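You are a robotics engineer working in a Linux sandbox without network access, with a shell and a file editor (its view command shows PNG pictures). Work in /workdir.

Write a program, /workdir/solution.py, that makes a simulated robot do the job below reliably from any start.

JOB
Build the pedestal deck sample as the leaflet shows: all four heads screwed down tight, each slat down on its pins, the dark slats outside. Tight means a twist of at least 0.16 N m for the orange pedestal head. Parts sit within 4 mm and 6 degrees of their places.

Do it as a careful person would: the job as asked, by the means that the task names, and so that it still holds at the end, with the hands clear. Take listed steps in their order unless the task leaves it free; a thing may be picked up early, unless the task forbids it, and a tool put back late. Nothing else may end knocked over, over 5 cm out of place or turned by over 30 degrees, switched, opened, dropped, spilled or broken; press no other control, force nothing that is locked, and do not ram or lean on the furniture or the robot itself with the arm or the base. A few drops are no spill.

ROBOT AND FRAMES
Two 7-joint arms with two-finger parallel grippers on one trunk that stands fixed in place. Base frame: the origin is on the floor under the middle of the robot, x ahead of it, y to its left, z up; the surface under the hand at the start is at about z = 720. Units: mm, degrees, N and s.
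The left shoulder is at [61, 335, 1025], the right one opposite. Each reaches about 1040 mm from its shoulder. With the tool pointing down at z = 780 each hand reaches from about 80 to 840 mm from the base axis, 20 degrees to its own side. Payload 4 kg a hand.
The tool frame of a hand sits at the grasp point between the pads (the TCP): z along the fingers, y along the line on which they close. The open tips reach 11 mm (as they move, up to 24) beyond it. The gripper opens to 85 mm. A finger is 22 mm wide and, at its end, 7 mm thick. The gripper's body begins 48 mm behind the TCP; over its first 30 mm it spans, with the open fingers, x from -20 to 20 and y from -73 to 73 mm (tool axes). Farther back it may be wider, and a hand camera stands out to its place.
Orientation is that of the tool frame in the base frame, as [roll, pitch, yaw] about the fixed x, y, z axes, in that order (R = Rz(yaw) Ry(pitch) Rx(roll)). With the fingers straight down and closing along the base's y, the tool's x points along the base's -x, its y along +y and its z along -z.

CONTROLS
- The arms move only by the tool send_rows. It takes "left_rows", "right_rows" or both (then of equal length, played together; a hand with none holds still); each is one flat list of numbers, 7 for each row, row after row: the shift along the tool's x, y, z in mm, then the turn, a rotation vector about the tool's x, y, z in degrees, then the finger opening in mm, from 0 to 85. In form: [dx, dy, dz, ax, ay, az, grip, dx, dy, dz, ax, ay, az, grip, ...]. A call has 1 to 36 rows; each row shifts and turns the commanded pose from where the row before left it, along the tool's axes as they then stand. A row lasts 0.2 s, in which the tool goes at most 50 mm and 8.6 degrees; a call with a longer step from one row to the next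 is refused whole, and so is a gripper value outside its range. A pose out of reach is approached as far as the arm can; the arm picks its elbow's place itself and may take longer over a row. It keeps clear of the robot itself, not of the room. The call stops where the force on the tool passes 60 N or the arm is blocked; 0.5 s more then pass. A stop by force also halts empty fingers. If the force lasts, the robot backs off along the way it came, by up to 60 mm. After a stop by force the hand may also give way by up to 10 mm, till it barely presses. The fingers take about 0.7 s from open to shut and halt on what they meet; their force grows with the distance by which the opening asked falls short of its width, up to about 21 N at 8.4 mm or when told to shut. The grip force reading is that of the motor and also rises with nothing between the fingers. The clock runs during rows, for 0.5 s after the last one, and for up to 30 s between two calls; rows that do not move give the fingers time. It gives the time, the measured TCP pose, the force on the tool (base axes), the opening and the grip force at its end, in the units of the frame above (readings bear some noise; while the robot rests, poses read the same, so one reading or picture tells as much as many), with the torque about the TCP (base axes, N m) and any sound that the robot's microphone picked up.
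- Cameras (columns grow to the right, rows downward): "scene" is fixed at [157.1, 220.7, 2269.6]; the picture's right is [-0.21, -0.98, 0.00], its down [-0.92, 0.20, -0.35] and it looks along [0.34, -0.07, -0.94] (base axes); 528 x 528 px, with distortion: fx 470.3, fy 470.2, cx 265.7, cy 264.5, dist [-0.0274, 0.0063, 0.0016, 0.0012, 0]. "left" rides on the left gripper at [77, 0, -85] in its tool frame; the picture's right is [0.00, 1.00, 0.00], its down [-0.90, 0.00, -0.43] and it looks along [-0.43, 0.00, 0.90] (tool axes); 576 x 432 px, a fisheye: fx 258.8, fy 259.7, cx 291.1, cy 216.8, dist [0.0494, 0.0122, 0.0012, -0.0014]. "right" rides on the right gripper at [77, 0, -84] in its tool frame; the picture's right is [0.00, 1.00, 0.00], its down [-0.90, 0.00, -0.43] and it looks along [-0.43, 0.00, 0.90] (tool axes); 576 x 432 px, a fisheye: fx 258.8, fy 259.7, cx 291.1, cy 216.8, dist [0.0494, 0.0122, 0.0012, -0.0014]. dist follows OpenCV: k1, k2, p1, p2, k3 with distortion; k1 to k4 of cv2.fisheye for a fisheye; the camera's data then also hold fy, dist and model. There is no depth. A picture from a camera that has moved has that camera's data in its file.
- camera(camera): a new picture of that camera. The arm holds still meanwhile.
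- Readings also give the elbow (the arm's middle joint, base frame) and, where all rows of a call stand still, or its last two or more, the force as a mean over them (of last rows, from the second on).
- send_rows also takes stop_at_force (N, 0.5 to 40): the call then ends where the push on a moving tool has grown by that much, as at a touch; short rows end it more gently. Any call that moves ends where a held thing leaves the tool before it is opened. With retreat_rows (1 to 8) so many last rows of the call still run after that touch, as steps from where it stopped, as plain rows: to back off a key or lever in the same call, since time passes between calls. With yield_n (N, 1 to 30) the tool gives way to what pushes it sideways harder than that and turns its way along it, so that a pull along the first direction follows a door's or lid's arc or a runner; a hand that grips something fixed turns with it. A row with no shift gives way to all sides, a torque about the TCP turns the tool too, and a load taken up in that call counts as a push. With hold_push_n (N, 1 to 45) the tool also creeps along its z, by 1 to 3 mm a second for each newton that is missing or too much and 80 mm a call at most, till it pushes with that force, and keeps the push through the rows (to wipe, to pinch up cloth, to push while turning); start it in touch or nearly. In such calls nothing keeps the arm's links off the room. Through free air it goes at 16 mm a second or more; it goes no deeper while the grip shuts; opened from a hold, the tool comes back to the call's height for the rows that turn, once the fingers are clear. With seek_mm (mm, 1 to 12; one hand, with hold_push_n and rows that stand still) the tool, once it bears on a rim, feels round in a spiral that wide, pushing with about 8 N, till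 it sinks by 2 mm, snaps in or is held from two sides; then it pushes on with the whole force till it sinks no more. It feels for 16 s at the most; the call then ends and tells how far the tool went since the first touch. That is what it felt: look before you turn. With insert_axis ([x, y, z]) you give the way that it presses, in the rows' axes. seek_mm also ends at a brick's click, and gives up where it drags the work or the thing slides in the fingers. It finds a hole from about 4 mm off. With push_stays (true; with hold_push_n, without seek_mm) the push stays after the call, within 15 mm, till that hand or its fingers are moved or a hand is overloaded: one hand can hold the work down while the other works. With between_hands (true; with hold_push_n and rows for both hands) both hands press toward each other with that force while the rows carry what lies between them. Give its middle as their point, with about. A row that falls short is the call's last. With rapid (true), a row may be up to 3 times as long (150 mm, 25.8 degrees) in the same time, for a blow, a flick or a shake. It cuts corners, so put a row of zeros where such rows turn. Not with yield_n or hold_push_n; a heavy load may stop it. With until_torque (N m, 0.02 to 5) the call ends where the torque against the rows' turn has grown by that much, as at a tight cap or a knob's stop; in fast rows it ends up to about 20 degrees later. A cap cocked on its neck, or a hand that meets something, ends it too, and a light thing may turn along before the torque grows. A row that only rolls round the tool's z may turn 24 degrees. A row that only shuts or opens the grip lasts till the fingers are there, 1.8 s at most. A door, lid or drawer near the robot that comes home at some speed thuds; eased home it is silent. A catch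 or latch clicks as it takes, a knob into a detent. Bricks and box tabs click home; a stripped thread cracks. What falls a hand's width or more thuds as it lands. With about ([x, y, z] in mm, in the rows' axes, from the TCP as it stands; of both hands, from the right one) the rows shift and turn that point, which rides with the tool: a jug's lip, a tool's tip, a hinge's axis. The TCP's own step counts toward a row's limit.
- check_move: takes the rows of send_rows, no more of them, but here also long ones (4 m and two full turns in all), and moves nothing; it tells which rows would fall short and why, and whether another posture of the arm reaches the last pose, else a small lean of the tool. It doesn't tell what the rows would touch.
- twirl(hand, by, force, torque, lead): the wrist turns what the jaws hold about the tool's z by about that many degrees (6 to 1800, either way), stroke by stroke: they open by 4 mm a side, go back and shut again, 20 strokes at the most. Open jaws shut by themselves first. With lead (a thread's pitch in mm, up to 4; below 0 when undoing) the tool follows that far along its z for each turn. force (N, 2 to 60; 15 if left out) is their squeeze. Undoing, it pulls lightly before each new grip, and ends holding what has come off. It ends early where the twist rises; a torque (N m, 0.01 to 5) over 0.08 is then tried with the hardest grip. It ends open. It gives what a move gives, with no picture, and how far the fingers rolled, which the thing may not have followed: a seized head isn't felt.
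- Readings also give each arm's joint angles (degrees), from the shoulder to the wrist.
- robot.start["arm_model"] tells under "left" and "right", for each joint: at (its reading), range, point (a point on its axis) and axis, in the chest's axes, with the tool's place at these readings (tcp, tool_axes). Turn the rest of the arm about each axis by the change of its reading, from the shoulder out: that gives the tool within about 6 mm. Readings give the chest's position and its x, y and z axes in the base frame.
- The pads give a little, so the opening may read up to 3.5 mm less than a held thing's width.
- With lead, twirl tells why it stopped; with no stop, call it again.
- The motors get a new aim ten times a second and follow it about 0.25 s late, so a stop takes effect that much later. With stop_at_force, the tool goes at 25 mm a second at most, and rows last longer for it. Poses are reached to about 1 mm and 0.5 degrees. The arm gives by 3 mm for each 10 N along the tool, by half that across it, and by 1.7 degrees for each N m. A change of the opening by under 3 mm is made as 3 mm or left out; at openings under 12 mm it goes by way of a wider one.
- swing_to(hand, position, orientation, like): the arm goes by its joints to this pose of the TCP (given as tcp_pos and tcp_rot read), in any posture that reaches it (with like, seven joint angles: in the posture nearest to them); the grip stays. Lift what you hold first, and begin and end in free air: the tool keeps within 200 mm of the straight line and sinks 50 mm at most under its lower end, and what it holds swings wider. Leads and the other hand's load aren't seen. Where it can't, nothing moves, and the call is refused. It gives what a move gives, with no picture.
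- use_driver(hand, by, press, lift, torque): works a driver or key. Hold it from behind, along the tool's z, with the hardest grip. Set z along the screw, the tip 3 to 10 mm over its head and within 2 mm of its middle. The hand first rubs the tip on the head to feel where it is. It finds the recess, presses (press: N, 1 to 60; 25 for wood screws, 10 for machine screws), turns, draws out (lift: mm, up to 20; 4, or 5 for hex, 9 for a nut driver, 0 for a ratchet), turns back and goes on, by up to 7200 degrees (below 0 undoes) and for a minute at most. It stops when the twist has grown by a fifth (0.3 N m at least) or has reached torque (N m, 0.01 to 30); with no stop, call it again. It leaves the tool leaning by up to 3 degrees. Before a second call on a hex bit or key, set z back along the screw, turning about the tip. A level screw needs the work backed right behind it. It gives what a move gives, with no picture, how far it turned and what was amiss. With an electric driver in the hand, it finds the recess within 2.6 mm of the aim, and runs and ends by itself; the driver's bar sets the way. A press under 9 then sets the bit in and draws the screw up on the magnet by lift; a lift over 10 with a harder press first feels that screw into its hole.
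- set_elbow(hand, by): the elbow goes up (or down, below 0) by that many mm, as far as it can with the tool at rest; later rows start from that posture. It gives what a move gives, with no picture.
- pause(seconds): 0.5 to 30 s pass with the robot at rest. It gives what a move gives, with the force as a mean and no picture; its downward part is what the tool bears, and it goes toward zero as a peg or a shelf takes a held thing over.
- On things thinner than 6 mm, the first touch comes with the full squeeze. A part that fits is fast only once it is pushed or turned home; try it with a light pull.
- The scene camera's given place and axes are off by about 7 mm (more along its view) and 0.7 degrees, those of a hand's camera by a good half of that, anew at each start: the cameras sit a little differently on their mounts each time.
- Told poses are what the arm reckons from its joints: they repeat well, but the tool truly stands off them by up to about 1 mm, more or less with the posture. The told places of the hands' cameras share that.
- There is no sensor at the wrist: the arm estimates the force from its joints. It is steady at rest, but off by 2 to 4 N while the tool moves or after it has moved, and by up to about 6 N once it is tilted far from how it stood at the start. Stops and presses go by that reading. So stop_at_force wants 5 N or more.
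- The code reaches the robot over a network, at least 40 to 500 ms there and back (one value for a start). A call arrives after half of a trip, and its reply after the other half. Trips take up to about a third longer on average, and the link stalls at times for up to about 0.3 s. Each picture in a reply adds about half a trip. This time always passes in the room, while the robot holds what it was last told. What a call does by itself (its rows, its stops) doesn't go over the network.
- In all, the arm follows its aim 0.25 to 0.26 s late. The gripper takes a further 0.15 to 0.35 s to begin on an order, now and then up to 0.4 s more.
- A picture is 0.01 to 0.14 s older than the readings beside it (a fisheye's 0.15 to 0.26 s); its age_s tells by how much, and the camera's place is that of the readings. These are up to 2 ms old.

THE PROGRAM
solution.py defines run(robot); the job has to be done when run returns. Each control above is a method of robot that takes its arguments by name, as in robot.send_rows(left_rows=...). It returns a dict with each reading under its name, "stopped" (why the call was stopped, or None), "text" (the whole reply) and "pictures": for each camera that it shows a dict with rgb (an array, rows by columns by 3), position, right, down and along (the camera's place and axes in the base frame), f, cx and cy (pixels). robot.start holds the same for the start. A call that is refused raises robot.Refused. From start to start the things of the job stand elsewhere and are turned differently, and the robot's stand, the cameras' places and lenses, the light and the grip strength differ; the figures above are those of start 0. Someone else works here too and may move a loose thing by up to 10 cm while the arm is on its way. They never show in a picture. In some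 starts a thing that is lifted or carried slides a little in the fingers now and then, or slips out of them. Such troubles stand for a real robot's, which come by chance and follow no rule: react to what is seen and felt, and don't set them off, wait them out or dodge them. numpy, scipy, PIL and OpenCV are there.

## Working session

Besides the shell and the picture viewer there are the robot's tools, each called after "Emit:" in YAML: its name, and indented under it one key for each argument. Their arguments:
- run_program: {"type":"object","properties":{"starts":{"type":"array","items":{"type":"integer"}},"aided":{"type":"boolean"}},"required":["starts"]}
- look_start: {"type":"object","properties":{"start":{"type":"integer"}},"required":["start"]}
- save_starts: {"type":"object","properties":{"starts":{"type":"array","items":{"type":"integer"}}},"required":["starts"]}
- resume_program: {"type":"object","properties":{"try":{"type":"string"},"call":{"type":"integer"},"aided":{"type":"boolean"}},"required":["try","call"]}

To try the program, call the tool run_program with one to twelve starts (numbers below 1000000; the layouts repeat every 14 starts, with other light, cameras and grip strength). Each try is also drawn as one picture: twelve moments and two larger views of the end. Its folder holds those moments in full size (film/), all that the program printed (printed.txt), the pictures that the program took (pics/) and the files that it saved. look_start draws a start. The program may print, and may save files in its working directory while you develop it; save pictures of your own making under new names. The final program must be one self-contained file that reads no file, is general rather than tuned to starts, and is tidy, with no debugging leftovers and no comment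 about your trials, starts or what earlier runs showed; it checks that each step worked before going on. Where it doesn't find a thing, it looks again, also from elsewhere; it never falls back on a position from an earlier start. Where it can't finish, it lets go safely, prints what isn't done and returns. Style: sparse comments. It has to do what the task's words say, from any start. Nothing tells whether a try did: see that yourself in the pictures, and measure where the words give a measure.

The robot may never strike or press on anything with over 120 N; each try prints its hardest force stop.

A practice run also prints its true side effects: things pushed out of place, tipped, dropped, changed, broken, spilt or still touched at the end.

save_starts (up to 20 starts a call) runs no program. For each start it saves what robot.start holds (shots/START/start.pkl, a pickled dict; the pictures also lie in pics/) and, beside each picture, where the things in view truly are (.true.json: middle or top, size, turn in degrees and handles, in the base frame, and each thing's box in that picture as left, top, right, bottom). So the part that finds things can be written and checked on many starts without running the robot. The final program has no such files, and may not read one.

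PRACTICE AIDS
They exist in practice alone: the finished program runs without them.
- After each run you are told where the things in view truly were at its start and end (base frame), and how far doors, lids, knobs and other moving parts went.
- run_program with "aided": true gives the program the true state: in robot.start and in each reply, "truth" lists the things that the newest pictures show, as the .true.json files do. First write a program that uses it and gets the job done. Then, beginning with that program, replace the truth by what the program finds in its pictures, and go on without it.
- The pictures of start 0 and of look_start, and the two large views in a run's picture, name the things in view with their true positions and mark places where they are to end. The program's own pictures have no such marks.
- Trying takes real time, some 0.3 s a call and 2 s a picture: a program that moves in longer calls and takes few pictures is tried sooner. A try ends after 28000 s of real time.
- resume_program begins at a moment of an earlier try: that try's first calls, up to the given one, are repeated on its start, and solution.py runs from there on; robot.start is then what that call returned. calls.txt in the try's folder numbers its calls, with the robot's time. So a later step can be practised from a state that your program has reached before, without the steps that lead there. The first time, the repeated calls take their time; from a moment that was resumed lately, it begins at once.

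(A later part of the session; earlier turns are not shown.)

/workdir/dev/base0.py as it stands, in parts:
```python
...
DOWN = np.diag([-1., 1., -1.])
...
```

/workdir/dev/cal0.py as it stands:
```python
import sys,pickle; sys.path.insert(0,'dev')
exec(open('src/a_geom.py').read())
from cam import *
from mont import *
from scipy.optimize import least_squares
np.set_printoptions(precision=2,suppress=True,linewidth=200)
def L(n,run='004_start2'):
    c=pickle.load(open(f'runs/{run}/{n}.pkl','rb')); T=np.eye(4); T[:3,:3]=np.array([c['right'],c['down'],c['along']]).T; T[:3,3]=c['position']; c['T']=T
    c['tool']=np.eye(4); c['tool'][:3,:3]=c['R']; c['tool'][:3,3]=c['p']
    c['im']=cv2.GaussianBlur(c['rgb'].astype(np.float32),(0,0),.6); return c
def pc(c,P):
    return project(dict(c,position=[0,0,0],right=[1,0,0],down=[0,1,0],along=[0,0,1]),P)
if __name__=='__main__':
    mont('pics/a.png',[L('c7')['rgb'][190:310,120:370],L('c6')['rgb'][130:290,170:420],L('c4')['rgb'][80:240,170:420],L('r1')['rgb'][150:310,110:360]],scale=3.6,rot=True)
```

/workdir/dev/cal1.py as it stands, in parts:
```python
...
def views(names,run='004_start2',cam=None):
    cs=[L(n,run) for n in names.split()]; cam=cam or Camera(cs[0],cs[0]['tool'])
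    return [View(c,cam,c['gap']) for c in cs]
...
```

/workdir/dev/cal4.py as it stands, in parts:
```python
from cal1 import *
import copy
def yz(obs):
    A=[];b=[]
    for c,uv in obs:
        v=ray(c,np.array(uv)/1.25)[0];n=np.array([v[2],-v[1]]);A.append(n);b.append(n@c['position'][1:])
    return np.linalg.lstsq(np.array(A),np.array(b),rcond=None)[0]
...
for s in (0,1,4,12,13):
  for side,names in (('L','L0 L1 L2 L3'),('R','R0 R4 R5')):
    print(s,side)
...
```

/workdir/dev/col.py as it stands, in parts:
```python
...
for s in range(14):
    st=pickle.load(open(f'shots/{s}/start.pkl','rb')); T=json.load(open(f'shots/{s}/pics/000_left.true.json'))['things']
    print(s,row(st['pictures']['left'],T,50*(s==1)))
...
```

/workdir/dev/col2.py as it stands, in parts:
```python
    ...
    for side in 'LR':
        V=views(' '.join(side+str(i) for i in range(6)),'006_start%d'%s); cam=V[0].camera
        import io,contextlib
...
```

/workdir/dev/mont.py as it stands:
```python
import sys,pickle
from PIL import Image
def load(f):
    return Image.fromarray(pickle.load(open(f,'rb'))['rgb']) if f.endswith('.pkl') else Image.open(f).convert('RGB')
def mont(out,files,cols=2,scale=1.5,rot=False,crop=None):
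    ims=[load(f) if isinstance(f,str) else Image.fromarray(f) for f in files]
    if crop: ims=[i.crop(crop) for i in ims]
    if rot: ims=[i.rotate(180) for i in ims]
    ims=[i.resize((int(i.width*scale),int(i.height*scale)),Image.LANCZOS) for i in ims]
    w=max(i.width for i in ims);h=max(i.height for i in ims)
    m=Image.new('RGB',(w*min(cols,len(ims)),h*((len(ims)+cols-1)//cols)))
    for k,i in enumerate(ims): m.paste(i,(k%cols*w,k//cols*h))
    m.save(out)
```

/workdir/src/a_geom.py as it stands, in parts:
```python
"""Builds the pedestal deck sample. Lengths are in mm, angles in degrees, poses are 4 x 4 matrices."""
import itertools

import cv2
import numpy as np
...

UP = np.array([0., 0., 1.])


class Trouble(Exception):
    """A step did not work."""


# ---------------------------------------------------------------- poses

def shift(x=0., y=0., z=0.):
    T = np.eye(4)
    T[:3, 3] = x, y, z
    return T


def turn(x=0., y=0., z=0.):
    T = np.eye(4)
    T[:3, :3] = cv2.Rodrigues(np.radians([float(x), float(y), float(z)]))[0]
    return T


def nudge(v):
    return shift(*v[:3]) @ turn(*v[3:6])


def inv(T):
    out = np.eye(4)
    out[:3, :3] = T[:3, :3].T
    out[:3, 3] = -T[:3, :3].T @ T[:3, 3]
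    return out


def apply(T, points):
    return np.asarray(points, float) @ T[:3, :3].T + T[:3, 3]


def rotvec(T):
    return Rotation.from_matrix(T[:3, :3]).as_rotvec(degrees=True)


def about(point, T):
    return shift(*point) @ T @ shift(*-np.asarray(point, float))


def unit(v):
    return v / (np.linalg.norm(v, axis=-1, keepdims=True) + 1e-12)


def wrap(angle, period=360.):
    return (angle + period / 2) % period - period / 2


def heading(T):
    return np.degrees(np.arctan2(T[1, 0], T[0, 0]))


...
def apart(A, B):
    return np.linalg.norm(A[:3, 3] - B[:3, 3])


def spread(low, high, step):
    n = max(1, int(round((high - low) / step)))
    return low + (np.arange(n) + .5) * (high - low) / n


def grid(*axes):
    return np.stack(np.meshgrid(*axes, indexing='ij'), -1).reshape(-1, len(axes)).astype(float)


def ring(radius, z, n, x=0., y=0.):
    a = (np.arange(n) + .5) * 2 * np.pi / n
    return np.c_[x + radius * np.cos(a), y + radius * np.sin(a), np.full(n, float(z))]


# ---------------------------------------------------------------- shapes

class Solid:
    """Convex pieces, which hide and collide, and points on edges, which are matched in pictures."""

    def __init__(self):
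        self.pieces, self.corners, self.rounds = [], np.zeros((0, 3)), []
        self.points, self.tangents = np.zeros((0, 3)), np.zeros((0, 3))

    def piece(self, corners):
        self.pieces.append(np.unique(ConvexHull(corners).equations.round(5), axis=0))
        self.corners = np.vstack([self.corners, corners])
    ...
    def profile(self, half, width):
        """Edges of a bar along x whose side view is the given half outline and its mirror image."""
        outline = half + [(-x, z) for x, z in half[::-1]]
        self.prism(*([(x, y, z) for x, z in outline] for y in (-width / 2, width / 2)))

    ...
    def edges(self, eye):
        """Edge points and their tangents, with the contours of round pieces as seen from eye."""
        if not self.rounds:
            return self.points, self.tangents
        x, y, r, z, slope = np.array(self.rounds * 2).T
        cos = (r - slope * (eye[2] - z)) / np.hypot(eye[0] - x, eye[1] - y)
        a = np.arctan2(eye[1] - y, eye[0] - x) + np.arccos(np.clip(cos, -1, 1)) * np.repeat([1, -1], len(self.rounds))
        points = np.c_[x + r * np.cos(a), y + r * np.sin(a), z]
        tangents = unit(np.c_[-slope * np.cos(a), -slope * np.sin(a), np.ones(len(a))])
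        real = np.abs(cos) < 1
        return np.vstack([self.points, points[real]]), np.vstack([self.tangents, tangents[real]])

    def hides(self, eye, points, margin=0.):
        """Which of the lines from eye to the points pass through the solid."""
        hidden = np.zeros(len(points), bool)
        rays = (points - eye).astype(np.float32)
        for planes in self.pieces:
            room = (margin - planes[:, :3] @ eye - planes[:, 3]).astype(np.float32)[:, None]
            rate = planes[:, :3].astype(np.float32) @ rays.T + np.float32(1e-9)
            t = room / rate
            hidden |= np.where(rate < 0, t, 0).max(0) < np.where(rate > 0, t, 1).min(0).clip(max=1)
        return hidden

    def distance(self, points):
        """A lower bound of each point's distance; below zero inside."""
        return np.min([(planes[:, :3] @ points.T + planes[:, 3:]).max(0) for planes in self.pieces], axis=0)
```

View /workdir/pics/a.png

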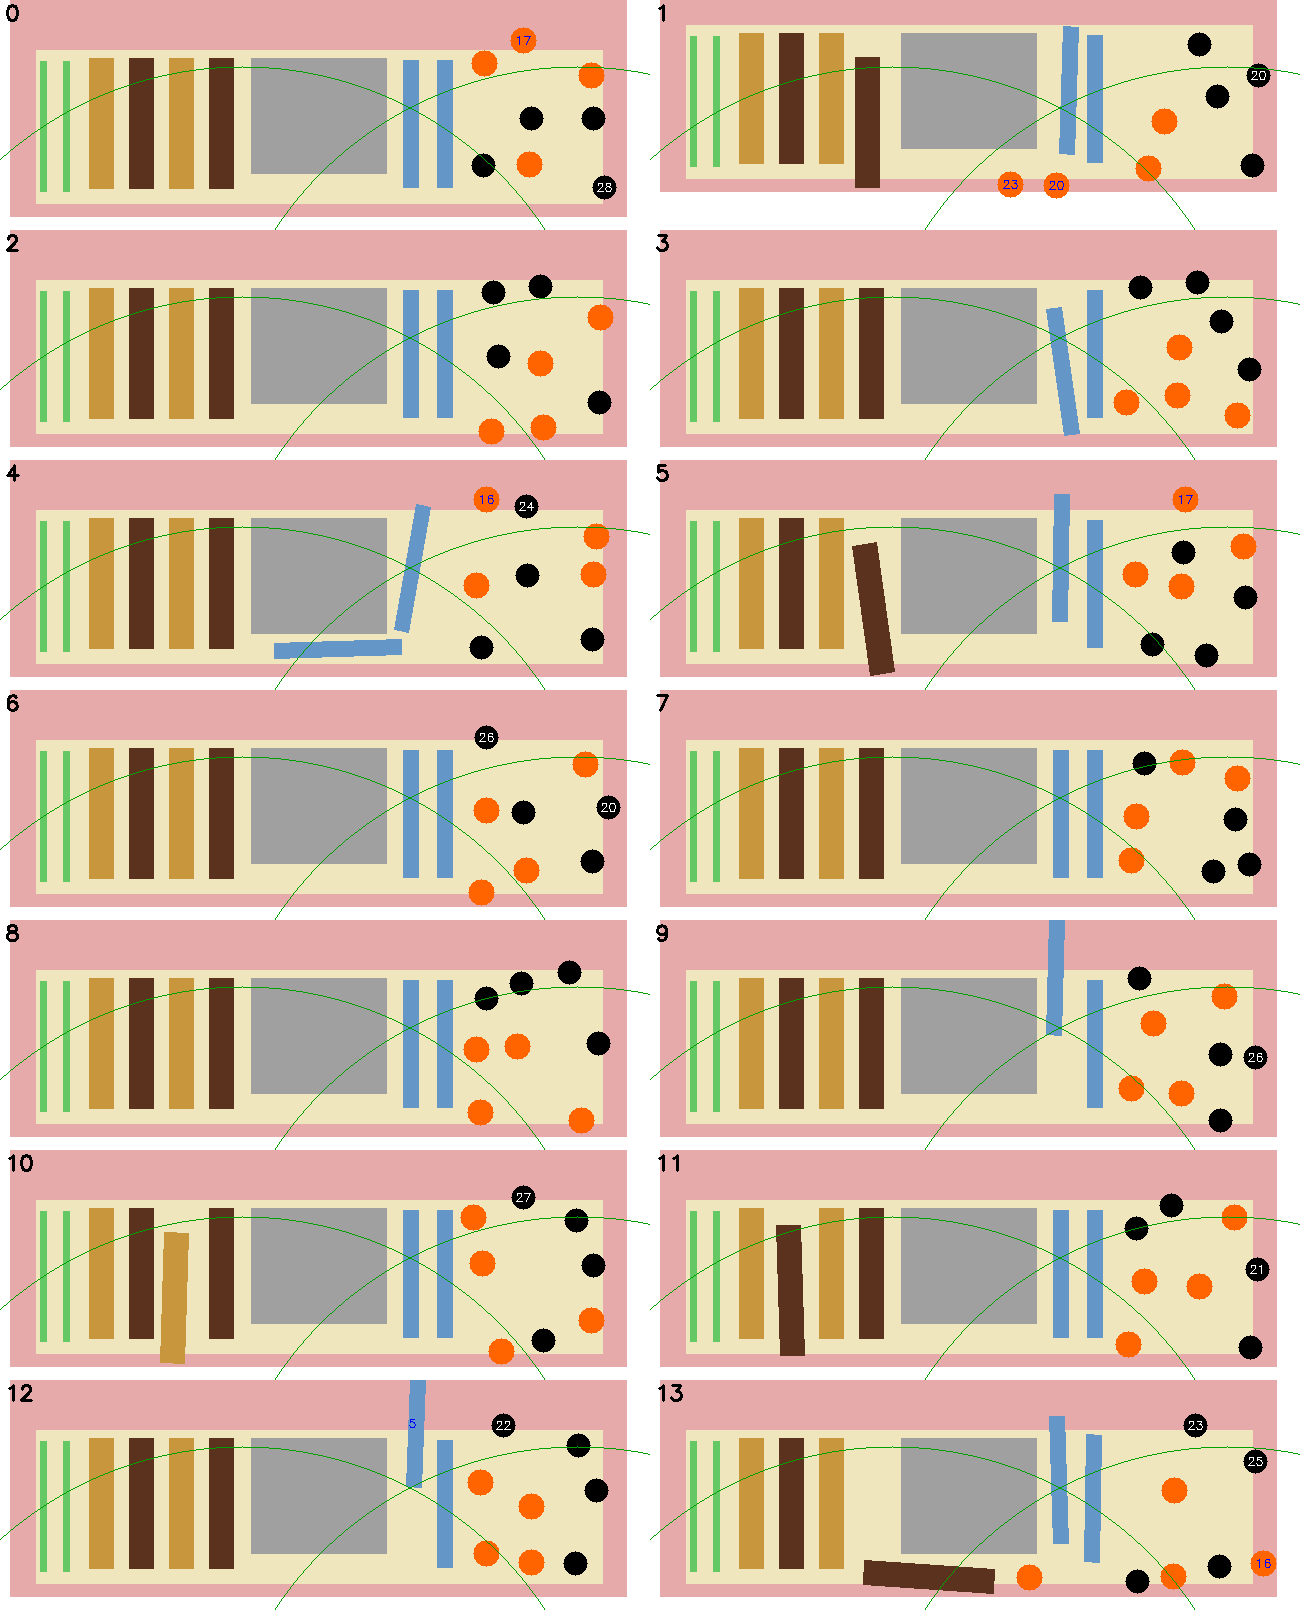

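```bash
cd /workdir && mkdir -p dev/old && cp src/*.py dev/old/ && sed -i 's#src/#dev/old/#g' dev/cal0.py dev/cal1.py && python3 - <<'E'
s=open('src/a_geom.py').read()
s=s[:s.index('# ---------------------------------------------------------------- shapes')]
s=s.replace('import itertools\n\n','import copy\nimport functools\nimport itertools\n\n').replace("UP = np.array([0., 0., 1.])\n","UP = np.array([0., 0., 1.])\nDOWN = np.diag([1., -1., -1., 1.])\n")
s=s.replace('''def heading(T):''','''def swing(axis):
    """The level rotation vector that takes the vertical to this axis."""
    return unit(np.cross(UP, axis)) * np.degrees(np.arccos(np.clip(axis[2], -1, 1)))


def heading(T):''')
open('src/a_geom.py','w').write(s)
E
cat > src/b_shapes.py <<'E'
# ---------------------------------------------------------------- shapes

def faces(corners):
    return np.unique(ConvexHull(corners).equations.round(4), axis=0).astype(np.float32)


def pierced(planes, eye, rays, margin):
    rate = planes[:, :3] @ rays.T + np.float32(1e-9)
    t = (margin - planes[:, :3] @ eye - planes[:, 3]).astype(np.float32)[:, None] / rate
    return np.where(rate < 0, t, 0).max(0) < np.where(rate > 0, t, 1).min(0).clip(max=1)


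class Solid:
    """Convex pieces, which hide and collide, and points on edges, which are matched in pictures."""

    def __init__(self):
        self.pieces, self.rounds = [], []
        self.points, self.tangents = np.zeros((0, 3)), np.zeros((0, 3))

    def piece(self, corners):
        self.pieces.append((np.array(corners, float), faces(corners)))
        self.corners = np.vstack([c for c, _ in self.pieces])
        self.low, self.high = self.corners.min(0), self.corners.max(0)
        self.bounds = faces(grid(*zip(self.low, self.high)))
        return self

    def box(self, x, y, z):
        return self.piece(grid(x, y, z))

    def mark(self, points, tangents):
        self.points = np.vstack([self.points, points])
        self.tangents = np.vstack([self.tangents, np.broadcast_to(unit(tangents), points.shape)])
        return self

    def line(self, a, b, step):
        a, b = np.array(a, float), np.array(b, float)
        return self.mark(a + spread(0, 1, step / np.linalg.norm(b - a))[:, None] * (b - a), b - a)

    def circle(self, radius, z, x=0., y=0.):
        points = ring(radius, z, int(12 + 1.3 * radius), x, y)
        return self.mark(points, np.cross(UP, points - [x, y, z]))

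    def profile(self, half, width):
        """Edges of a bar along x whose side view is the given half outline and its mirror image."""
        outline = half + [(-x, z) for x, z in half[::-1]]
        near, far = ([(x, y, z) for x, z in outline] for y in (-width / 2, width / 2))
        for i in range(len(outline)):
            for a, b in ((near[i - 1], near[i]), (far[i - 1], far[i]), (near[i], far[i])):
                self.line(a, b, 6. if np.linalg.norm(np.subtract(a, b)) > 60 else 2.)
        return self

    def lathe(self, profile, x=0., y=0., sides=16):
        for (r0, z0), (r1, z1) in zip(profile, profile[1:]):
            self.rounds += [(x, y, r0 + s * (r1 - r0), z0 + s * (z1 - z0), (r0 - r1) / (z1 - z0))
                            for s in spread(0, 1, 2.5 / (z1 - z0))]
        return self.piece(np.vstack([ring(r, z, sides, x, y) for r, z in profile]))

    def edges(self, eye):
        """Edge points and their tangents, with the contours of round pieces as seen from eye."""
        if not self.rounds:
            return self.points, self.tangents
        x, y, r, z, slope = np.array(self.rounds * 2).T
        cos = (r - slope * (eye[2] - z)) / np.hypot(eye[0] - x, eye[1] - y)
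        a = np.arctan2(eye[1] - y, eye[0] - x) + np.arccos(np.clip(cos, -1, 1)) * np.repeat([1, -1], len(self.rounds))
        points = np.c_[x + r * np.cos(a), y + r * np.sin(a), z]
        tangents = unit(np.c_[-slope * np.cos(a), -slope * np.sin(a), np.ones(len(a))])
        real = np.abs(cos) < 1
        return np.vstack([self.points, points[real]]), np.vstack([self.tangents, tangents[real]])

    def hides(self, eye, points, margin):
        """Which of the lines from eye to the points pass through the solid."""
        rays = (points - eye).astype(np.float32)
        hidden = pierced(self.bounds, eye, rays, margin)
        if hidden.any():
            hidden[hidden] = np.any([pierced(planes, eye, rays[hidden], margin) for _, planes in self.pieces], axis=0)
        return hidden

    def distance(self, points):
        """A lower bound of each point's distance; below zero inside."""
        return np.min([(planes[:, :3] @ points.T + planes[:, 3:]).max(0) for _, planes in self.pieces], axis=0)

    @functools.lru_cache(None)
    def filling(self, step):
        points = grid(*(spread(a, b, step) for a, b in zip(self.low, self.high)))
        return points[self.distance(points) < -1]

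    @functools.lru_cache(None)
    def skin(self, step):
        """Points all over the surface."""
        points = []
        for corners, _ in self.pieces:
            for triangle in corners[ConvexHull(corners).simplices]:
                n = int(np.linalg.norm(triangle - np.roll(triangle, 1, 0), axis=1).max() / step) + 1
                points += [np.array([i, j, n - i - j]) @ triangle / n for i in range(n + 1) for j in range(n + 1 - i)]
        points = np.vstack([self.corners, points])
        return points[np.unique(np.round(points / step), axis=0, return_index=True)[1]]


# Each thing's origin is the middle of its underside; a bar's x runs along its length.
STUD_X, STUD_Y = 52., 85.
PINS = (-78., -26., 26., 78.)
SLOT = 114.
BOARD = np.array([306., 1132., 11.])


def slab(x, y, z):
    return Solid().box((-x / 2, x / 2), (-y / 2, y / 2), (0, z)).profile([(x / 2, 0), (x / 2, z)], y)


def paver_shape():
    s = slab(229.5, 269.5, 12)
    for x, y in grid((-STUD_X, STUD_X), (-STUD_Y, STUD_Y)):
        for profile in ([(42, 12), (42, 15), (27, 21)], [(27, 21), (27, 24)], [(18.3, 24), (18.3, 42), (15.5, 46)]):
            s.lathe(profile, x, y)
        s.circle(42, 12, x, y).circle(42, 15, x, y).circle(15.5, 46, x, y)
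    return s


def head_shape():
    s = Solid().lathe([(26.5, 0), (26.5, 31)], sides=24).lathe([(5, 31), (5, 47), (2.5, 52)], sides=8)
    return s.circle(26.5, 0).circle(26.5, 31)


def pad_shape():
    s = Solid().lathe([(24, 0), (24, 8)], sides=24)
    return s.circle(24, 0).circle(24, 8).circle(5.7, 0).circle(5.7, 8)


def joist_shape():
    s = Solid().box((-127, 127), (-15, 15), (0, 13)).box((-107, 107), (-15, 15), (0, 28))
    for side in (-1, 1):
        s.box((side * 121, side * 127), (-15, 15), (0, 28)).circle(5.75, 0, side * STUD_X).circle(5.75, 28, side * STUD_X)
    for x in PINS:
        s.lathe([(4, 28), (4, 34), (1.5, 38)], x, sides=8).circle(4, 28, x)
    return s.profile([(127, 0), (127, 28), (121, 28), (121, 13), (107, 13), (107, 28)], 30)


def rim_shape():
    s = Solid().box((-130, 130), (-6, 6), (12.5, 47))
    for x in ((-130, -101), (-69, 69), (101, 130)):
        s.box(x, (-6, 6), (0, 47))
    return s.profile([(69, 0), (69, 12.5), (101, 12.5), (101, 0), (130, 0), (130, 47)], 12)


def tip(gap):
    """How far the finger tips reach beyond the TCP."""
    return float(np.interp(gap, (12, 30, 48, 54, 70, 85), (24.3, 23.3, 21., 19.9, 16.2, 11.2)))


@functools.lru_cache(None)
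def hand_shape(gap):
    """The fingers, and the rest of the gripper."""
    fingers, body, h, t = Solid(), Solid(), gap / 2, tip(gap)
    for side in (-1, 1):
        for solid, half, outline in (
                (fingers, 11, [(h, t), (h + 7.5, t), (h + 14, t - 22), (h + 14, t - 38), (h, t - 38)]),
                (body, 19.5, [(h + 1, t - 37), (h + 14, t - 37), (h + 14, t - 48), (20, -80), (5, -74)]),
                (body, 14, [(h + 8, t - 35), (h + 31, t - 40), (h + 33, t - 48), (68, -88), (40, -88)])):
            solid.piece([(x, side * y, z) for x in (-half, half) for y, z in outline])
    return fingers, body.piece(np.vstack([grid((-19, 19), (-20, 20), (-48,)), ring(40, -72, 8), ring(40, -100, 8)]))


def open_finger_edges():
    s = Solid().box((-1, 1), (-1, 1), (-60, -58))
    for inner, outer in ((42.5, 50.7), (-42.5, -50.7)):
        s.line((-9.7, inner, -21.5), (-9.7, inner, 9.5), 1.5).line((-8.7, inner, 10.5), (8.7, inner, 10.5), 1.5)
        s.line((9.7, inner * 1.02, 10.5), (9.7, outer * .98, 10.5), .4).line((9.7, outer, 9.5), (9.7, outer, 3.5), 1)
    return s


class Thing:
    def __init__(self, kind, pose):
        self.kind, self.solid, self.pose = kind, SHAPES[kind], pose

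    @property
    def middle(self):
        return apply(self.pose, (self.solid.low + self.solid.high) / 2)


SHAPES = dict(board=slab(*BOARD), paver=paver_shape(), fingers=open_finger_edges(), head=head_shape(), pad=pad_shape(),
              joist=joist_shape(), rim=rim_shape(), sand=slab(260, 48, 20), walnut=slab(260, 48, 20))
COUNTS = dict(head=4, sand=2, walnut=2, rim=2, joist=2, pad=4)
DISCS = ('head', 'pad')


E
cat > src/c_vision.py <<'E'
# ---------------------------------------------------------------- pictures

def camera_pose(picture):
    T = shift(*picture['position'])
    axes = np.array([picture['right'], picture['down'], picture['along']]).T
    T[:3, :3] = Rotation.from_matrix(axes).as_matrix()
    return T


class Camera:
    """A hand's fisheye. Calibration corrects its mount on the tool and finds how plywood looks to it."""

    def __init__(self, picture, tool):
        self.told = inv(tool) @ camera_pose(picture)
        self.mount = self.told.copy()
        self.focal = np.array([picture['f'], picture['fy']])
        self.centre = np.array([picture['cx'], picture['cy']])
        self.bend = [*picture['dist'][::-1], 1.]
        self.plywood = np.zeros(3)

    def pixels(self, points):
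        r = np.hypot(points[..., 0], points[..., 1]) + 1e-9
        angle = np.minimum(np.arctan2(r, points[..., 2]), 1.6)
        return self.centre + self.focal * points[..., :2] * (angle * np.polyval(self.bend, angle ** 2) / r)[..., None]


def sample(image, pixels):
    flat = pixels.reshape(-1, 2).astype(np.float32)
    block = np.resize(flat, (len(flat) // 512 + 1, 512, 2))
    values = cv2.remap(image, block, None, cv2.INTER_LINEAR, borderMode=cv2.BORDER_REPLICATE)
    return values.reshape(-1, *image.shape[2:])[:len(flat)].reshape(pixels.shape[:-1] + image.shape[2:])


class View:
    def __init__(self, picture, camera, gap):
        self.camera, self.tool = camera, camera_pose(picture) @ inv(camera.told)
        self.image = cv2.GaussianBlur(np.asarray(picture['rgb'], np.float32), (0, 0), .7)
        r, g, b = cv2.split(np.log(cv2.GaussianBlur(self.image, (0, 0), .8) + 4))
        self.tints = cv2.merge([r - g, g - b, g])
        free = cv2.circle(np.zeros(g.shape, np.uint8), camera.centre.astype(int).tolist(), int(.52 * g.shape[1]), 1, -1)
        for corners, _ in itertools.chain(*(solid.pieces for solid in hand_shape(round(gap)))):
            outline = camera.pixels(apply(inv(camera.mount), (corners + corners[:, None]).reshape(-1, 3) / 2))
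            cv2.fillConvexPoly(free, cv2.convexHull(outline.astype(np.int32)), 0)
        self.free = cv2.erode(free, np.ones((9, 9)), borderValue=0)

    @property
    def pose(self):
        return self.tool @ self.camera.mount

    def pixels(self, points):
        return self.camera.pixels(apply(inv(self.pose), points))

    def shows(self, points, others=()):
        """Which points lie in the picture and are hidden neither by the hand nor by the other things."""
        seen = sample(self.free, self.pixels(points)) > 0
        for other in others:
            if seen.any():
                back = inv(other.pose)
                seen[seen] = ~other.solid.hides(apply(back, self.pose[:3, 3]), apply(back, points[seen] + 2 * UP), .5)
        return seen


class Outline:
    """The edge points of a thing that a view shows, each with the best edge of the picture within reach."""

    def __init__(self, thing, view, others, reach):
        self.thing, self.view = thing, view
        eye = apply(inv(thing.pose), view.pose[:3, 3])
        points, tangents = thing.solid.edges(eye)
        seen = ~thing.solid.hides(eye, points + .3 * unit(eye - points), -.05)
        seen[seen] = view.shows(apply(thing.pose, points[seen]), [o for o in others if o is not thing])
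        self.points, tangents = points[seen], tangents[seen]
        self.across = np.cross(tangents, unit(self.points - eye))
        at = self.pixels(self.points)
        along = unit(self.pixels(self.points + .2 * tangents) - at)
        self.normals = along[:, ::-1] * [-1, 1]
        steps = np.arange(-reach - 1, reach + 1.01, .5)
        line = at[:, None] + steps[:, None] * self.normals[:, None]
        colours = sum(sample(view.image, line + k * along[:, None]) for k in (-1.2, 0, 1.2)) / 3
        slope = np.linalg.norm(colours[:, 2:] - colours[:, :-2], axis=-1)
        before, here, after, steps = slope[:, :-2], slope[:, 1:-1], slope[:, 2:], steps[2:-2]
        merit = np.sqrt(here) * (here >= before) * (here > after) * np.exp(-2 * (steps / reach) ** 2)
        best = np.arange(len(at)), merit.argmax(1)
        before, here, after, real = before[best], here[best], after[best], merit[best] > 0
        offset = steps[best[1]] + .25 * (before - after) / np.minimum(before - 2 * here + after, -1e-6)
        self.targets = at + self.normals * (offset * real)[:, None]
        self.strength = here * real
        self.weights = np.clip((self.strength - 3) / 18, 0, 1) * np.linalg.norm(self.across, axis=1)

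    def pixels(self, points):
        return self.view.pixels(apply(self.thing.pose, points))

    def misses(self):
        return ((self.pixels(self.points) - self.targets) * self.normals).sum(1)


def fit(pairs, move, sigma, others=(), reaches=(10, 6, 4, 2.5, 2)):
    """Finds the x, of about the size sigma, with which move(x) lays each pair's thing on the edges in its view."""
    x, prior = np.zeros(len(sigma)), (1.2 / np.array(sigma, float)) ** 2

    def misses(at):
        move(at)
        return np.concatenate([o.misses() for o in outlines])

    for reach in reaches:
        outlines = [Outline(thing, view, others, reach) for thing, view in pairs]
        weights, r, step = np.concatenate([o.weights for o in outlines]), misses(x), np.zeros(len(x))
        J = np.array([misses(x + .01 * e) - r for e in np.eye(len(x))]) * 100
        for scale in reach * np.array([1, .5, .3, .2, .2, .2]):
            w = weights / (1 + ((r + step @ J) / scale) ** 2)
            step = -np.linalg.solve((J * w) @ J.T + np.diag(prior), J @ (w * r) + prior * x)
        x = x + step
        move(x)
    return x


def align(things, views, sigma, others=(), frame=None, **options):
    """Moves the things as one onto their edges; sigma holds for shifts and turns in frame."""
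    frame = things[0].pose if frame is None else frame
    starts = [inv(frame) @ thing.pose for thing in things]

    def move(x):
        for thing, start in zip(things, starts):
            thing.pose = frame @ nudge(x) @ start

    return fit(list(itertools.product(things, views)), move, sigma, others, **options)


def edge_support(thing, views, others=()):
    """The share of the thing's edges that the views confirm, in the level direction where it is least."""
    outlines = [Outline(thing, view, others, 2.5) for view in views]
    hits = np.concatenate([np.clip((o.strength - 3) / 6, 0, 1) * np.exp(-(o.misses() / 1.4) ** 4) for o in outlines])
    weights = np.vstack([o.across for o in outlines]) ** 2
    return np.delete(hits @ weights / (weights.sum(0) + 1), np.abs(thing.pose[2, :3]).argmax()).min()


def calibrate(paver, views, paver_sigma):
    """Corrects a camera's mount by the paver and the open fingers. Gives the fingers' offset from the told TCP."""
    camera, fingers, close = views[0].camera, Thing('fingers', np.eye(4)), [copy.copy(view) for view in views]
    mount, place = camera.mount, paver.pose
    for view in close:
        view.tool, view.free = np.eye(4), np.ones_like(view.free)

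    def move(x):
        camera.mount, paver.pose, fingers.pose = mount @ nudge(x[:6]), place @ nudge(x[6:12]), shift(*x[12:])

    pairs = [(fingers, view) for view in close]
    fit(pairs, move, [6] * 3 + [.01] * 12, reaches=(20, 14, 8, 4))
    mount = camera.mount
    fit(pairs + [(paver, view) for view in views], move, [5] * 3 + [1] * 3 + list(paver_sigma) + [.7, .7, .1],
        reaches=(14, 10, 6, 4, 2.5, 2, 2))
    return fingers.pose


E
cat > dev/h.py <<'E'
import sys,pickle,json,glob,time
sys.path.insert(0,'dev')
for f in sorted(glob.glob('src/[a-y]_*.py')): exec(compile(open(f).read(),f,'exec'))
from mont import mont
np.set_printoptions(precision=2,suppress=True,linewidth=200)
NAMES={'black':'pad','orang':'head','alumi':'joist','ivory':'rim','sand ':'sand','walnu':'walnut','pedes':'paver'}
def truth(s):
    seen={}
    for c in ('scene','left','right'):
        for t in json.load(open(f'shots/{s%14}/pics/000_{c}.true.json'))['things']: seen[tuple(t['centre'])]=t
    out=[]
    for t in seen.values():
        k=NAMES[t['name'][:5]]
        if k=='paver': continue
        th=Thing(k,shift(*t['centre'])@turn(z=t['yaw']+90*(k=='joist'))@shift(z=-t['size'][2]/2)); th.tilt=t['tilt']; out.append(th)
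    return out
def old(n,run):
    c=pickle.load(open(f'runs/{run}/{n}.pkl','rb')); c['tool']=np.eye(4); c['tool'][:3,:3]=c['R']; c['tool'][:3,3]=c['p']; return c
def draw(view,things,sc=2,others=(),mask=False):
    im=np.clip(view.image,0,255).astype(np.uint8)
    if mask: im[view.free==0,2]=120
    im=cv2.resize(im,None,fx=sc,fy=sc,interpolation=cv2.INTER_CUBIC)
    for t in things:
        o=Outline(t,view,others,2.5)
        for p,m,s in zip(o.pixels(o.points),o.misses(),o.strength): cv2.circle(im,tuple(np.round((p+.5)*sc-.5).astype(int).tolist()),1 if sc>1.5 else 0,(0,255,0) if abs(m)<1.3 and s>6 else (0,120,255),-1)
    return im
E
cat > dev/t1.py <<'E'
exec(open('dev/h.py').read())
for s in (0,1,4,12,13):
    paver=Thing('paver',shift(688+50*(s==1)+4,183-4,731)@turn(z=1))
    for side,names,sg in (('L','L0 L1 L2 L3',(9,9,9,.01,.01,2)),('R','R0 R4 R5',(.3,.3,.3,.01,.01,.05))):
        cs=[old(n,'006_start%d'%s) for n in names.split()]; cam=Camera(cs[0],cs[0]['tool']); t=time.time(); V=[View(c,cam,85) for c in cs]
        f=calibrate(paver,V,sg); d=inv(cam.told)@cam.mount
        per=[align([Thing('paver',paver.pose)],[v],(2,2,2,.01,.01,.5),reaches=(3,2))[[0,1,2]] for v in V]
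        print(s,side,paver.pose[:3,3],round(heading(paver.pose),2),'f',f[:3,3],'m',d[:3,3],rotvec(d),'sup %.2f'%edge_support(paver,V),np.abs(per).max(0),'%.1fs'%(time.time()-t))
E
python3 dev/t1.py
```

```text
0 L [687.83 182.01 730.83] 0.1 f [-0.28 -1.   -0.03] m [-2.49 -2.71  2.56] [0.26 0.36 0.02] sup 0.87 [0.1  0.16 0.24] 0.4s
0 R [688.04 182.71 731.17] 0.06 f [-0.74  0.61  0.03] m [-0.12  2.12 -3.58] [-0.26 -0.34 -0.12] sup 0.82 [0.13 0.61 0.23] 0.3s
1 L [738.85 183.84 732.  ] -0.04 f [-0.65  0.54 -0.01] m [2.03 0.54 0.82] [-0.16  0.04  0.63] sup 0.85 [0.15 0.15 0.42] 0.4s
1 R [738.41 183.45 731.77] -0.05 f [-0.1   0.18 -0.02] m [ 0.26  2.6  -4.79] [-0.1   0.34  0.33] sup 0.82 [0.15 0.5  0.31] 0.2s
4 L [689.71 182.97 731.9 ] 0.33 f [-0.97 -0.66 -0.01] m [-0.82  5.   -7.45] [-0.19  0.14 -0.23] sup 0.85 [0.22 0.21 0.35] 0.3s
4 R [688.62 183.7  731.92] 0.2 f [0.09 0.8  0.01] m [ 2.79 -0.95  0.23] [-0.28 -0.03 -0.26] sup 0.83 [0.1  0.57 0.29] 0.2s
12 L [686.77 181.34 732.08] -0.07 f [ 0.51  0.17 -0.06] m [-1.33  1.87  7.09] [-0.68 -0.05 -0.02] sup 0.86 [0.33 0.57 0.22] 0.4s
12 R [687.16 181.96 732.04] -0.06 f [-1.12  1.21 -0.01] m [ 0.   -1.51  0.5 ] [-0.54 -0.28  0.14] sup 0.83 [0.15 1.27 0.94] 0.2s
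13 L [687.74 181.83 730.37] 0.15 f [ 0.62 -0.8  -0.02] m [-1.85 -1.61 -6.67] [-0.1   0.15 -0.33] sup 0.80 [0.3  0.14 0.39] 0.3s
13 R [687.51 182.55 730.64] 0.08 f [-0.38  0.57  0.03] m [ 1.21 -0.34 -8.58] [-0.03  0.23 -0.23] sup 0.79 [0.13 1.09 0.71] 0.2s
```

```bash
cd /workdir && cat > src/f_arm.py <<'E'
# ---------------------------------------------------------------- arms

WRIST = 309.5
REACH = 725.
OPEN = 85.


class Arm:
    """Poses are those of the point between the pads, as the hand's camera sees it."""

    def __init__(self, robot, name):
        self.robot, self.name = robot, name
        model = robot.start['arm_model'][name]
        self.shoulder = np.add(robot.start['chest position'], [*model['point'][0][:2], model['point'][1][2]])
        self.roll_sign = -np.sign(np.dot(model['axis'][6], model['tool_axes'][2]))
        self.fingers, self.grip = np.eye(4), OPEN
        self.load = self.hold = None
        self.read(robot.start)
        self.camera = Camera(robot.start['pictures'][name], self.pose)

    def read(self, reply):
        told = shift(*reply[self.name + '_tcp_pos'])
        told[:3, :3] = Rotation.from_euler('xyz', reply[self.name + '_tcp_rot'], degrees=True).as_matrix()
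        self.pose, self.gap = told @ self.fingers, reply[self.name + '_finger_gap']
        self.torque = np.array(reply[self.name + '_torque'])
        self.roll = self.roll_sign * reply[self.name + '_joint angles'][6]
        if self.load:
            self.load.pose = self.pose @ self.hold
        return reply['stopped']

    def send(self, poses, **options):
        """Plays one row for each pose. Gives the reason if they were stopped."""
        for first in range(0, len(poses), 36):
            told = [T @ inv(self.fingers) for T in [self.pose, *poses[first:first + 36]]]
            steps = [inv(a) @ b for a, b in zip(told, told[1:])]
            rows = [round(float(v), 4) for T in steps for v in (*T[:3, 3], *rotvec(T), self.grip)]
            stopped = self.read(self.robot.send_rows(**{self.name + '_rows': rows}, **options))
            if stopped:
                return stopped
        return None

    def stretch(self, poses):
        """From the shoulder to the wrist."""
        return poses[..., :3, 3] - WRIST * poses[..., :3, 2] - self.shoulder

    def bearing(self, point):
        return np.degrees(np.arctan2(point[1] - self.shoulder[1], point[0] - self.shoulder[0]))

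    def coordinates(self, pose, roll=0.):
        """Position, lean and twist; of the equal twists, the one that the wrist takes near this roll."""
        tilt = swing(-pose[:3, 2])
        near = self.bearing(self.shoulder + self.stretch(pose)) + roll
        return np.r_[pose[:3, 3], tilt, near + wrap(heading(turn(*-tilt) @ pose) - near)]

    def route(self, goals, step=45.):
        poses, a = [], self.coordinates(self.pose, self.roll)
        for goal in goals:
            way = self.coordinates(goal) - a
            if abs(wrap(way[6])) < 15:
                way[6] = wrap(way[6])
            n = int(max(np.linalg.norm(way[:3]) / step, (np.linalg.norm(way[3:6]) + abs(way[6])) / 8.4)) + 1
            poses += [shift(*c[:3]) @ turn(*c[3:6]) @ turn(z=c[6]) @ DOWN for c in np.linspace(a, a + way, n + 1)[1:]]
            a = a + way
        return poses

    def strain(self, poses):
        """How awkward each of these poses is; infinite where the arm cannot take it."""
        stretch = self.stretch(poses)
        length = np.maximum(np.linalg.norm(stretch, axis=1), np.linalg.norm(stretch + 16 * UP, axis=1))
        ahead, aside, along = np.einsum('ni,nij->jn', unit(stretch), poses[:, :3, :3])
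        roll, tilt = np.abs(np.degrees(np.arctan2(aside, ahead))), np.degrees(np.arccos(np.clip(-poses[:, 2, 2], -1, 1)))
        able = (length < REACH) & (length > 330) & (roll < 125) & (along > -.4) & (along < .9) & (tilt < 58)
        return np.where(able, (roll / 150) ** 2 + (tilt / 25) ** 2 + np.maximum(0, length - 705) / 40, np.inf)

    def drawn_in(self, pose):
        """The pose, moved level toward the shoulder until it is in reach."""
        stretch = self.stretch(pose)
        level = stretch * [1, 1, 0]
        excess = np.linalg.norm(level) - np.sqrt(max((REACH + 2) ** 2 - stretch[2] ** 2, 0))
        return shift(*-unit(level) * max(excess, 0)) @ pose

    def leaned(self, pose, pivot):
        """The pose, leaned about the pivot toward the shoulder until it is in reach."""
        axis = unit(np.cross(self.stretch(pose), UP))
        for angle in range(36):
            result = about(pivot, turn(*axis * angle)) @ pose
            if np.linalg.norm(self.stretch(result)) < REACH - 8:
                break
        return self.drawn_in(result)

    def vantage(self, point, roll, height, tilt=0.):
        """A pose from which the camera has a good view of the point."""
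        twist = self.bearing(point) + roll
        return self.leaned(shift(*point) @ turn(z=twist) @ shift(-25, 0, height) @ DOWN @ turn(y=tilt), point)

    def move(self, *goals):
        poses = self.route(goals)
        stopped = self.send(poses + poses[-1:])
        self.check_load()
        if stopped or apart(self.pose, goals[-1]) > 6 or np.linalg.norm(rotvec(inv(self.pose) @ goals[-1])) > 4:
            raise Trouble(f'the {self.name} arm did not get there ({stopped or "out of reach"})')

    def feel(self, *goals, force=8., step=4.):
        """Moves gently. Tells whether a touch stopped the hand."""
        poses = self.route(goals, step)
        stopped = self.send(poses + poses[-1:], stop_at_force=force)
        self.check_load()
        return bool(stopped)

    def check_load(self):
        if self.load and self.gap < 5:
            part, self.load = self.load, None
            raise Slipped(part)

    def set_grip(self, opening):
        if opening != self.grip:
            self.grip = opening
            self.send([self.pose] * 2)

    def look(self):
        return View(self.robot.camera(camera=self.name)['pictures'][self.name], self.camera, self.gap)


E
python3 - <<'E'
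s=open('/workdir/src/a_geom.py').read()
s=s.replace('''    """A step did not work."""
''','''    """A step did not work."""


class Slipped(Trouble):
    def __init__(self, part):
        super().__init__(f'a {part.kind} left the fingers')
        self.part = part
''')
open('/workdir/src/a_geom.py','w').write(s)
E
cat > src/e_find.py <<'E'
# ---------------------------------------------------------------- finding things

def overhead(views, images, xs, ys, z, unseen):
    """The mean of the views' images on the level plane at z."""
    points, total, count = grid(xs, ys, [z]), .2 * unseen, .2
    for view, image in zip(views, images):
        rays, pixels = points - view.pose[:3, 3], view.pixels(points)
        weight = sample(view.free, pixels) * (rays[:, 2] ** 2 / (rays ** 2).sum(1)) ** 1.5 * 4
        total, count = total + weight * sample(image, pixels), count + weight
    return (total / count).astype(np.float32).reshape(len(xs), len(ys))


def find_paver(views, z):
    """By the dark feet of its four pedestals."""
    xs, ys, cells = np.arange(300., 1200, 5), np.arange(-600., 1000, 5), np.arange(-135., 136, 5)
    lights = [view.tints[..., 2] - np.median(view.tints[..., 2]) for view in views]
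    dark, best = -overhead(views, lights, xs, ys, z + 18, 0.), (0, None)
    for yaw in range(-88, 89, 4):
        pattern = SHAPES['paver'].distance(apply(turn(z=-yaw), grid(cells, cells, [14]))) < 0
        match = cv2.matchTemplate(dark, pattern.astype(np.float32).reshape(len(cells), -1), cv2.TM_CCOEFF_NORMED)
        i, j = np.unravel_index(match.argmax(), match.shape)
        if match[i, j] > best[0]:
            best = match[i, j], shift(xs[i] + 135, ys[j] + 135, z) @ turn(z=yaw)
    return best[0], Thing('paver', best[1])


E
cat > dev/t1.py <<'E'
exec(open('dev/h.py').read())
class R: pass
for s in range(14):
    r=R(); r.start=pickle.load(open(f'shots/{s}/start.pkl','rb')); A=[Arm(r,n) for n in ('left','right')]
    V=[View(r.start['pictures'][a.name],a.camera,85) for a in A]; t=time.time()
    q,p=find_paver(V,731); a=p.pose.copy(); align([p],V[:1],(10,10,5,.01,.01,4))
    print(s,'%.2f'%q,a[:2,3],round(heading(a)),p.pose[:3,3],round(heading(p.pose),1),'%.2f'%edge_support(p,V[:1]),'%.1fs'%(time.time()-t),[a.coordinates(a.pose,a.roll)[6].round().item() for a in A])
E
python3 dev/t1.py
```

```text
0 0.84 [690. 185.] 0 [691.5  182.52 734.61] 0.2 0.78 0.2s [-180.0, 180.0]
1 0.83 [730. 180.] 0 [737.55 183.44 730.63] 0.7 0.81 0.2s [-180.0, 180.0]
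2 0.74 [680. 180.] 0 [686.05 186.06 730.56] -0.0 0.84 0.2s [-180.0, 180.0]
3 0.83 [690. 185.] 0 [687.59 185.14 738.09] -0.1 0.82 0.2s [-180.0, 180.0]
4 0.75 [680. 185.] 0 [687.31 183.21 721.02] 0.1 0.78 0.2s [-180.0, 180.0]
5 0.79 [685. 175.] 0 [689.03 178.24 728.12] -0.2 0.83 0.2s [-180.0, 180.0]
6 0.84 [685. 180.] 0 [686.37 180.79 732.51] -0.6 0.82 0.2s [-180.0, 180.0]
7 0.79 [685. 185.] 0 [685.02 183.46 728.86] 0.3 0.81 0.2s [-180.0, 180.0]
8 0.82 [680. 180.] 0 [685.42 176.82 728.33] -0.1 0.84 0.2s [-180.0, 180.0]
9 0.97 [1060.  185.] -24 [1060.91  184.51  731.35] -23.7 0.01 0.2s [-180.0, 180.0]
10 0.80 [685. 175.] 0 [691.67 177.93 725.12] 0.0 0.85 0.2s [-180.0, 180.0]
11 0.80 [685. 180.] 0 [694.13 179.6  724.23] -0.4 0.84 0.2s [-180.0, 180.0]
12 0.81 [675. 185.] 0 [678.07 182.86 732.84] -0.1 0.80 0.2s [-180.0, 180.0]
13 0.78 [685. 180.] 0 [691.97 183.06 723.91] -0.1 0.75 0.2s [-180.0, 180.0]
```

```bash
cd /workdir && python3 - <<'E'
s=open('src/e_find.py').read()
s=s[:s.index('def find_paver')]+'''def find_paver(views, z):
    """By the dark feet of its four pedestals."""
    xs, ys, cells = np.arange(300., 1200, 5), np.arange(-600., 1000, 5), np.arange(-135., 136, 5)
    lights = [view.tints[..., 2] - np.median(view.tints[..., 2]) for view in views]
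    dark, size, guesses = -overhead(views, lights, xs, ys, z + 18, 0.), (len(cells),) * 2, []
    contrast = np.sqrt(cv2.blur(dark ** 2, size) - cv2.blur(dark, size) ** 2 + .01)
    for yaw in range(-88, 89, 4):
        feet = (SHAPES['paver'].distance(apply(turn(z=-yaw), grid(cells, cells, [14]))) < 0).reshape(size)
        match = cv2.filter2D(dark, -1, (feet - feet.mean()) / feet.std()) / contrast
        i, j = np.unravel_index(match.argmax(), match.shape)
        guesses.append((match[i, j], xs[i], ys[j], yaw))
    _, x, y, yaw = max(guesses)
    paver = Thing('paver', shift(x, y, z) @ turn(z=yaw))
    best = [max(views, key=lambda view: view.shows(apply(paver.pose, paver.solid.corners)).mean()
                / apart(view.pose, paver.pose))]
    align([paver], best, (10, 10, 6, .01, .01, 4))
    return paver if edge_support(paver, best) > .5 else None


'''
open('src/e_find.py','w').write(s)
E
cat > src/h_job.py <<'E'
# ---------------------------------------------------------------- the job

class Job:
    def __init__(self, robot):
        self.robot = robot
        self.left, self.right = Arm(robot, 'left'), Arm(robot, 'right')

    def survey(self):
        left, right = self.left, self.right
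        paver = find_paver([View(self.robot.start['pictures'][a.name], a.camera, a.gap) for a in (left, right)], 731)
        for arm, stations in ((left, LEFT_STATIONS), (right, RIGHT_STATIONS)):
            for x, y, roll, height, tilt in stations:
                arm.move(arm.vantage(apply(paver.pose, (x, y, 0)), roll, height, tilt))
                arm.look()
            arm.move(shift(*arm.shoulder) @ shift(250, np.sign(arm.shoulder[1]) * 40, 0) @ DOWN)


LEFT_STATIONS = ((0, 0, -135, 170, 0), (0, 0, -55, 150, -15), (0, 0, 35, 150, 10), (0, 0, 125, 150, -20),
                 (-15, 300, 80, 210, 0), (-15, 490, 0, 190, 0))
RIGHT_STATIONS = ((-20, -430, 150, 210, 0), (0, -450, 70, 200, 0), (40, -430, -10, 200, 0), (-40, -460, -90, 200, 0),
                  (-20, -210, -100, 180, 0), (-40, -120, -25, 170, 0))


def run(robot):
    Job(robot).survey()
E
cat > src/z_debug.py <<'E'


# ---------------------------------------------------------------- development only
import pickle, time, traceback
np.set_printoptions(precision=2, suppress=True, linewidth=200)
class Rec:
    def __init__(s, r):
        s.r = r; s.start = r.start; s.f = open('rec.pkl', 'wb'); s.put('start', {}, r.start); s.Refused = r.Refused; s.n = 0; s.clock = 0
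    def put(s, *a): pickle.dump(a, s.f); s.f.flush()
    def __getattr__(s, n):
        def f(**k):
            s.n += 1
            try: o = getattr(s.r, n)(**k)
            except s.Refused as e: s.put(n, k, {'refused': str(e)}); raise
            s.put(n, k, o); s.clock = o.get('clock', s.clock); s.last = o; return o
        return f
_run = run
def run(robot):
    global ROB
    ROB = robot if hasattr(type(robot), 'replay') else Rec(robot)
    try: _run(ROB)
    except Exception: traceback.print_exc(); print(traceback.format_exc())
    print('END clock', ROB.clock, 'cpu', round(time.process_time()))
def log(*a): print('#%d t%.0f' % (ROB.n, ROB.clock), *a, flush=True)
_send = Arm.send
def send(self, poses, **o):
    r = _send(self, poses, **o); L = ROB.last
    log(' ', self.name[0], len(poses), 'to', poses[-1][:3, 3].round(1), 'err', (self.pose[:3, 3] - poses[-1][:3, 3]).round(1), np.linalg.norm(rotvec(inv(self.pose) @ poses[-1])).round(1),
        'gap', self.gap, 'F', L[self.name + '_wrist_force'], 'j', np.round(L[self.name + '_joint angles']).astype(int)[[2, 3, 5, 6]], *(['Tz', self.torque[2]] if 'until_torque' in o else []), *(['STOP', r] if r else []))
    return r
Arm.send = send
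E
cat > dev/build.sh <<'E'
cd /workdir; if [ "$1" = final ]; then cat src/[a-y]_*.py > solution.py; else cat src/[a-z]_*.py > solution.py; fi; python3 -c "import solution" ; wc -l solution.py
E
python3 - <<'E'
exec(open('dev/h.py').read())
class R: pass
for s in range(14):
    r=R(); r.start=pickle.load(open(f'shots/{s}/start.pkl','rb')); A=[Arm(r,n) for n in ('left','right')]
    p=find_paver([View(r.start['pictures'][a.name],a.camera,85) for a in A],731); print(s,p.pose[:3,3],end='; ')
for a,st in zip(A,(LEFT_STATIONS,RIGHT_STATIONS)):
    for x,y,*q in st: T=a.vantage(apply(p.pose,(x,y,0)),*q); print(a.coordinates(T),np.linalg.norm(a.stretch(T)).round(),a.strain(T[None]))
E
sh dev/build.sh
```

```text
0 [691.46 182.52 734.67]; 1 [737.55 183.44 730.64]; 2 [689.75 182.46 719.61]; 3 [687.57 185.14 738.14]; 4 [687.35 183.21 720.96]; 5 [689.03 178.24 728.1 ]; 6 [686.37 180.79 732.52]; 7 [685.03 183.47 728.83]; 8 [685.43 176.82 728.32]; 9 [687.65 183.75 732.77]; 10 [691.69 177.93 725.07]; 11 [694.18 179.6  724.16]; 12 [678.05 182.86 732.87]; 13 [691.99 183.06 723.87]; [ 713.21  196.28  893.87    0.     -0.      0.   -148.09] 690.0 [inf]
[682.66 206.26 873.87  13.92   5.6   -0.   -68.09] 698.0 [0.49]
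[668.8  173.74 873.87   3.73  -9.28   0.    21.91] 606.0 [0.22]
[701.32 159.87 873.87 -18.56  -7.46   0.   111.91] 622.0 [1.29]
[679.45 458.16 933.87   0.    -0.     0.    93.91] 669.0 [0.3]
[656.36 660.97 913.87   0.    -0.     0.    29.01] 711.0 [0.25]
[ 694.05 -256.36  933.87    0.     -0.      0.    157.74] 675.0 [inf]
[ 684.68 -291.16  923.87    0.     -0.      0.     75.7 ] 660.0 [0.23]
[ 705.94 -245.74  923.87    0.     -0.      0.     -2.96] 684.0 [0.]
[ 648.6  -251.93  923.87    0.     -0.      0.    -84.87] 630.0 [0.38]
[664.42  -2.9  903.87   0.    -0.     0.   -73.65] 713.0 [0.77]
[626.97  59.43 893.87   0.    -0.     0.     8.59] 711.0 [0.28]
649 solution.py
```

```bash
cd /workdir && sed -i "s/^def log.*/DBG = open('dbg.txt', 'w')\ndef log(*a): print('#%d t%.0f' % (ROB.n, ROB.clock), *a, flush=True, file=DBG)/" src/z_debug.py && sh dev/build.sh
```

```text
650 solution.py
```

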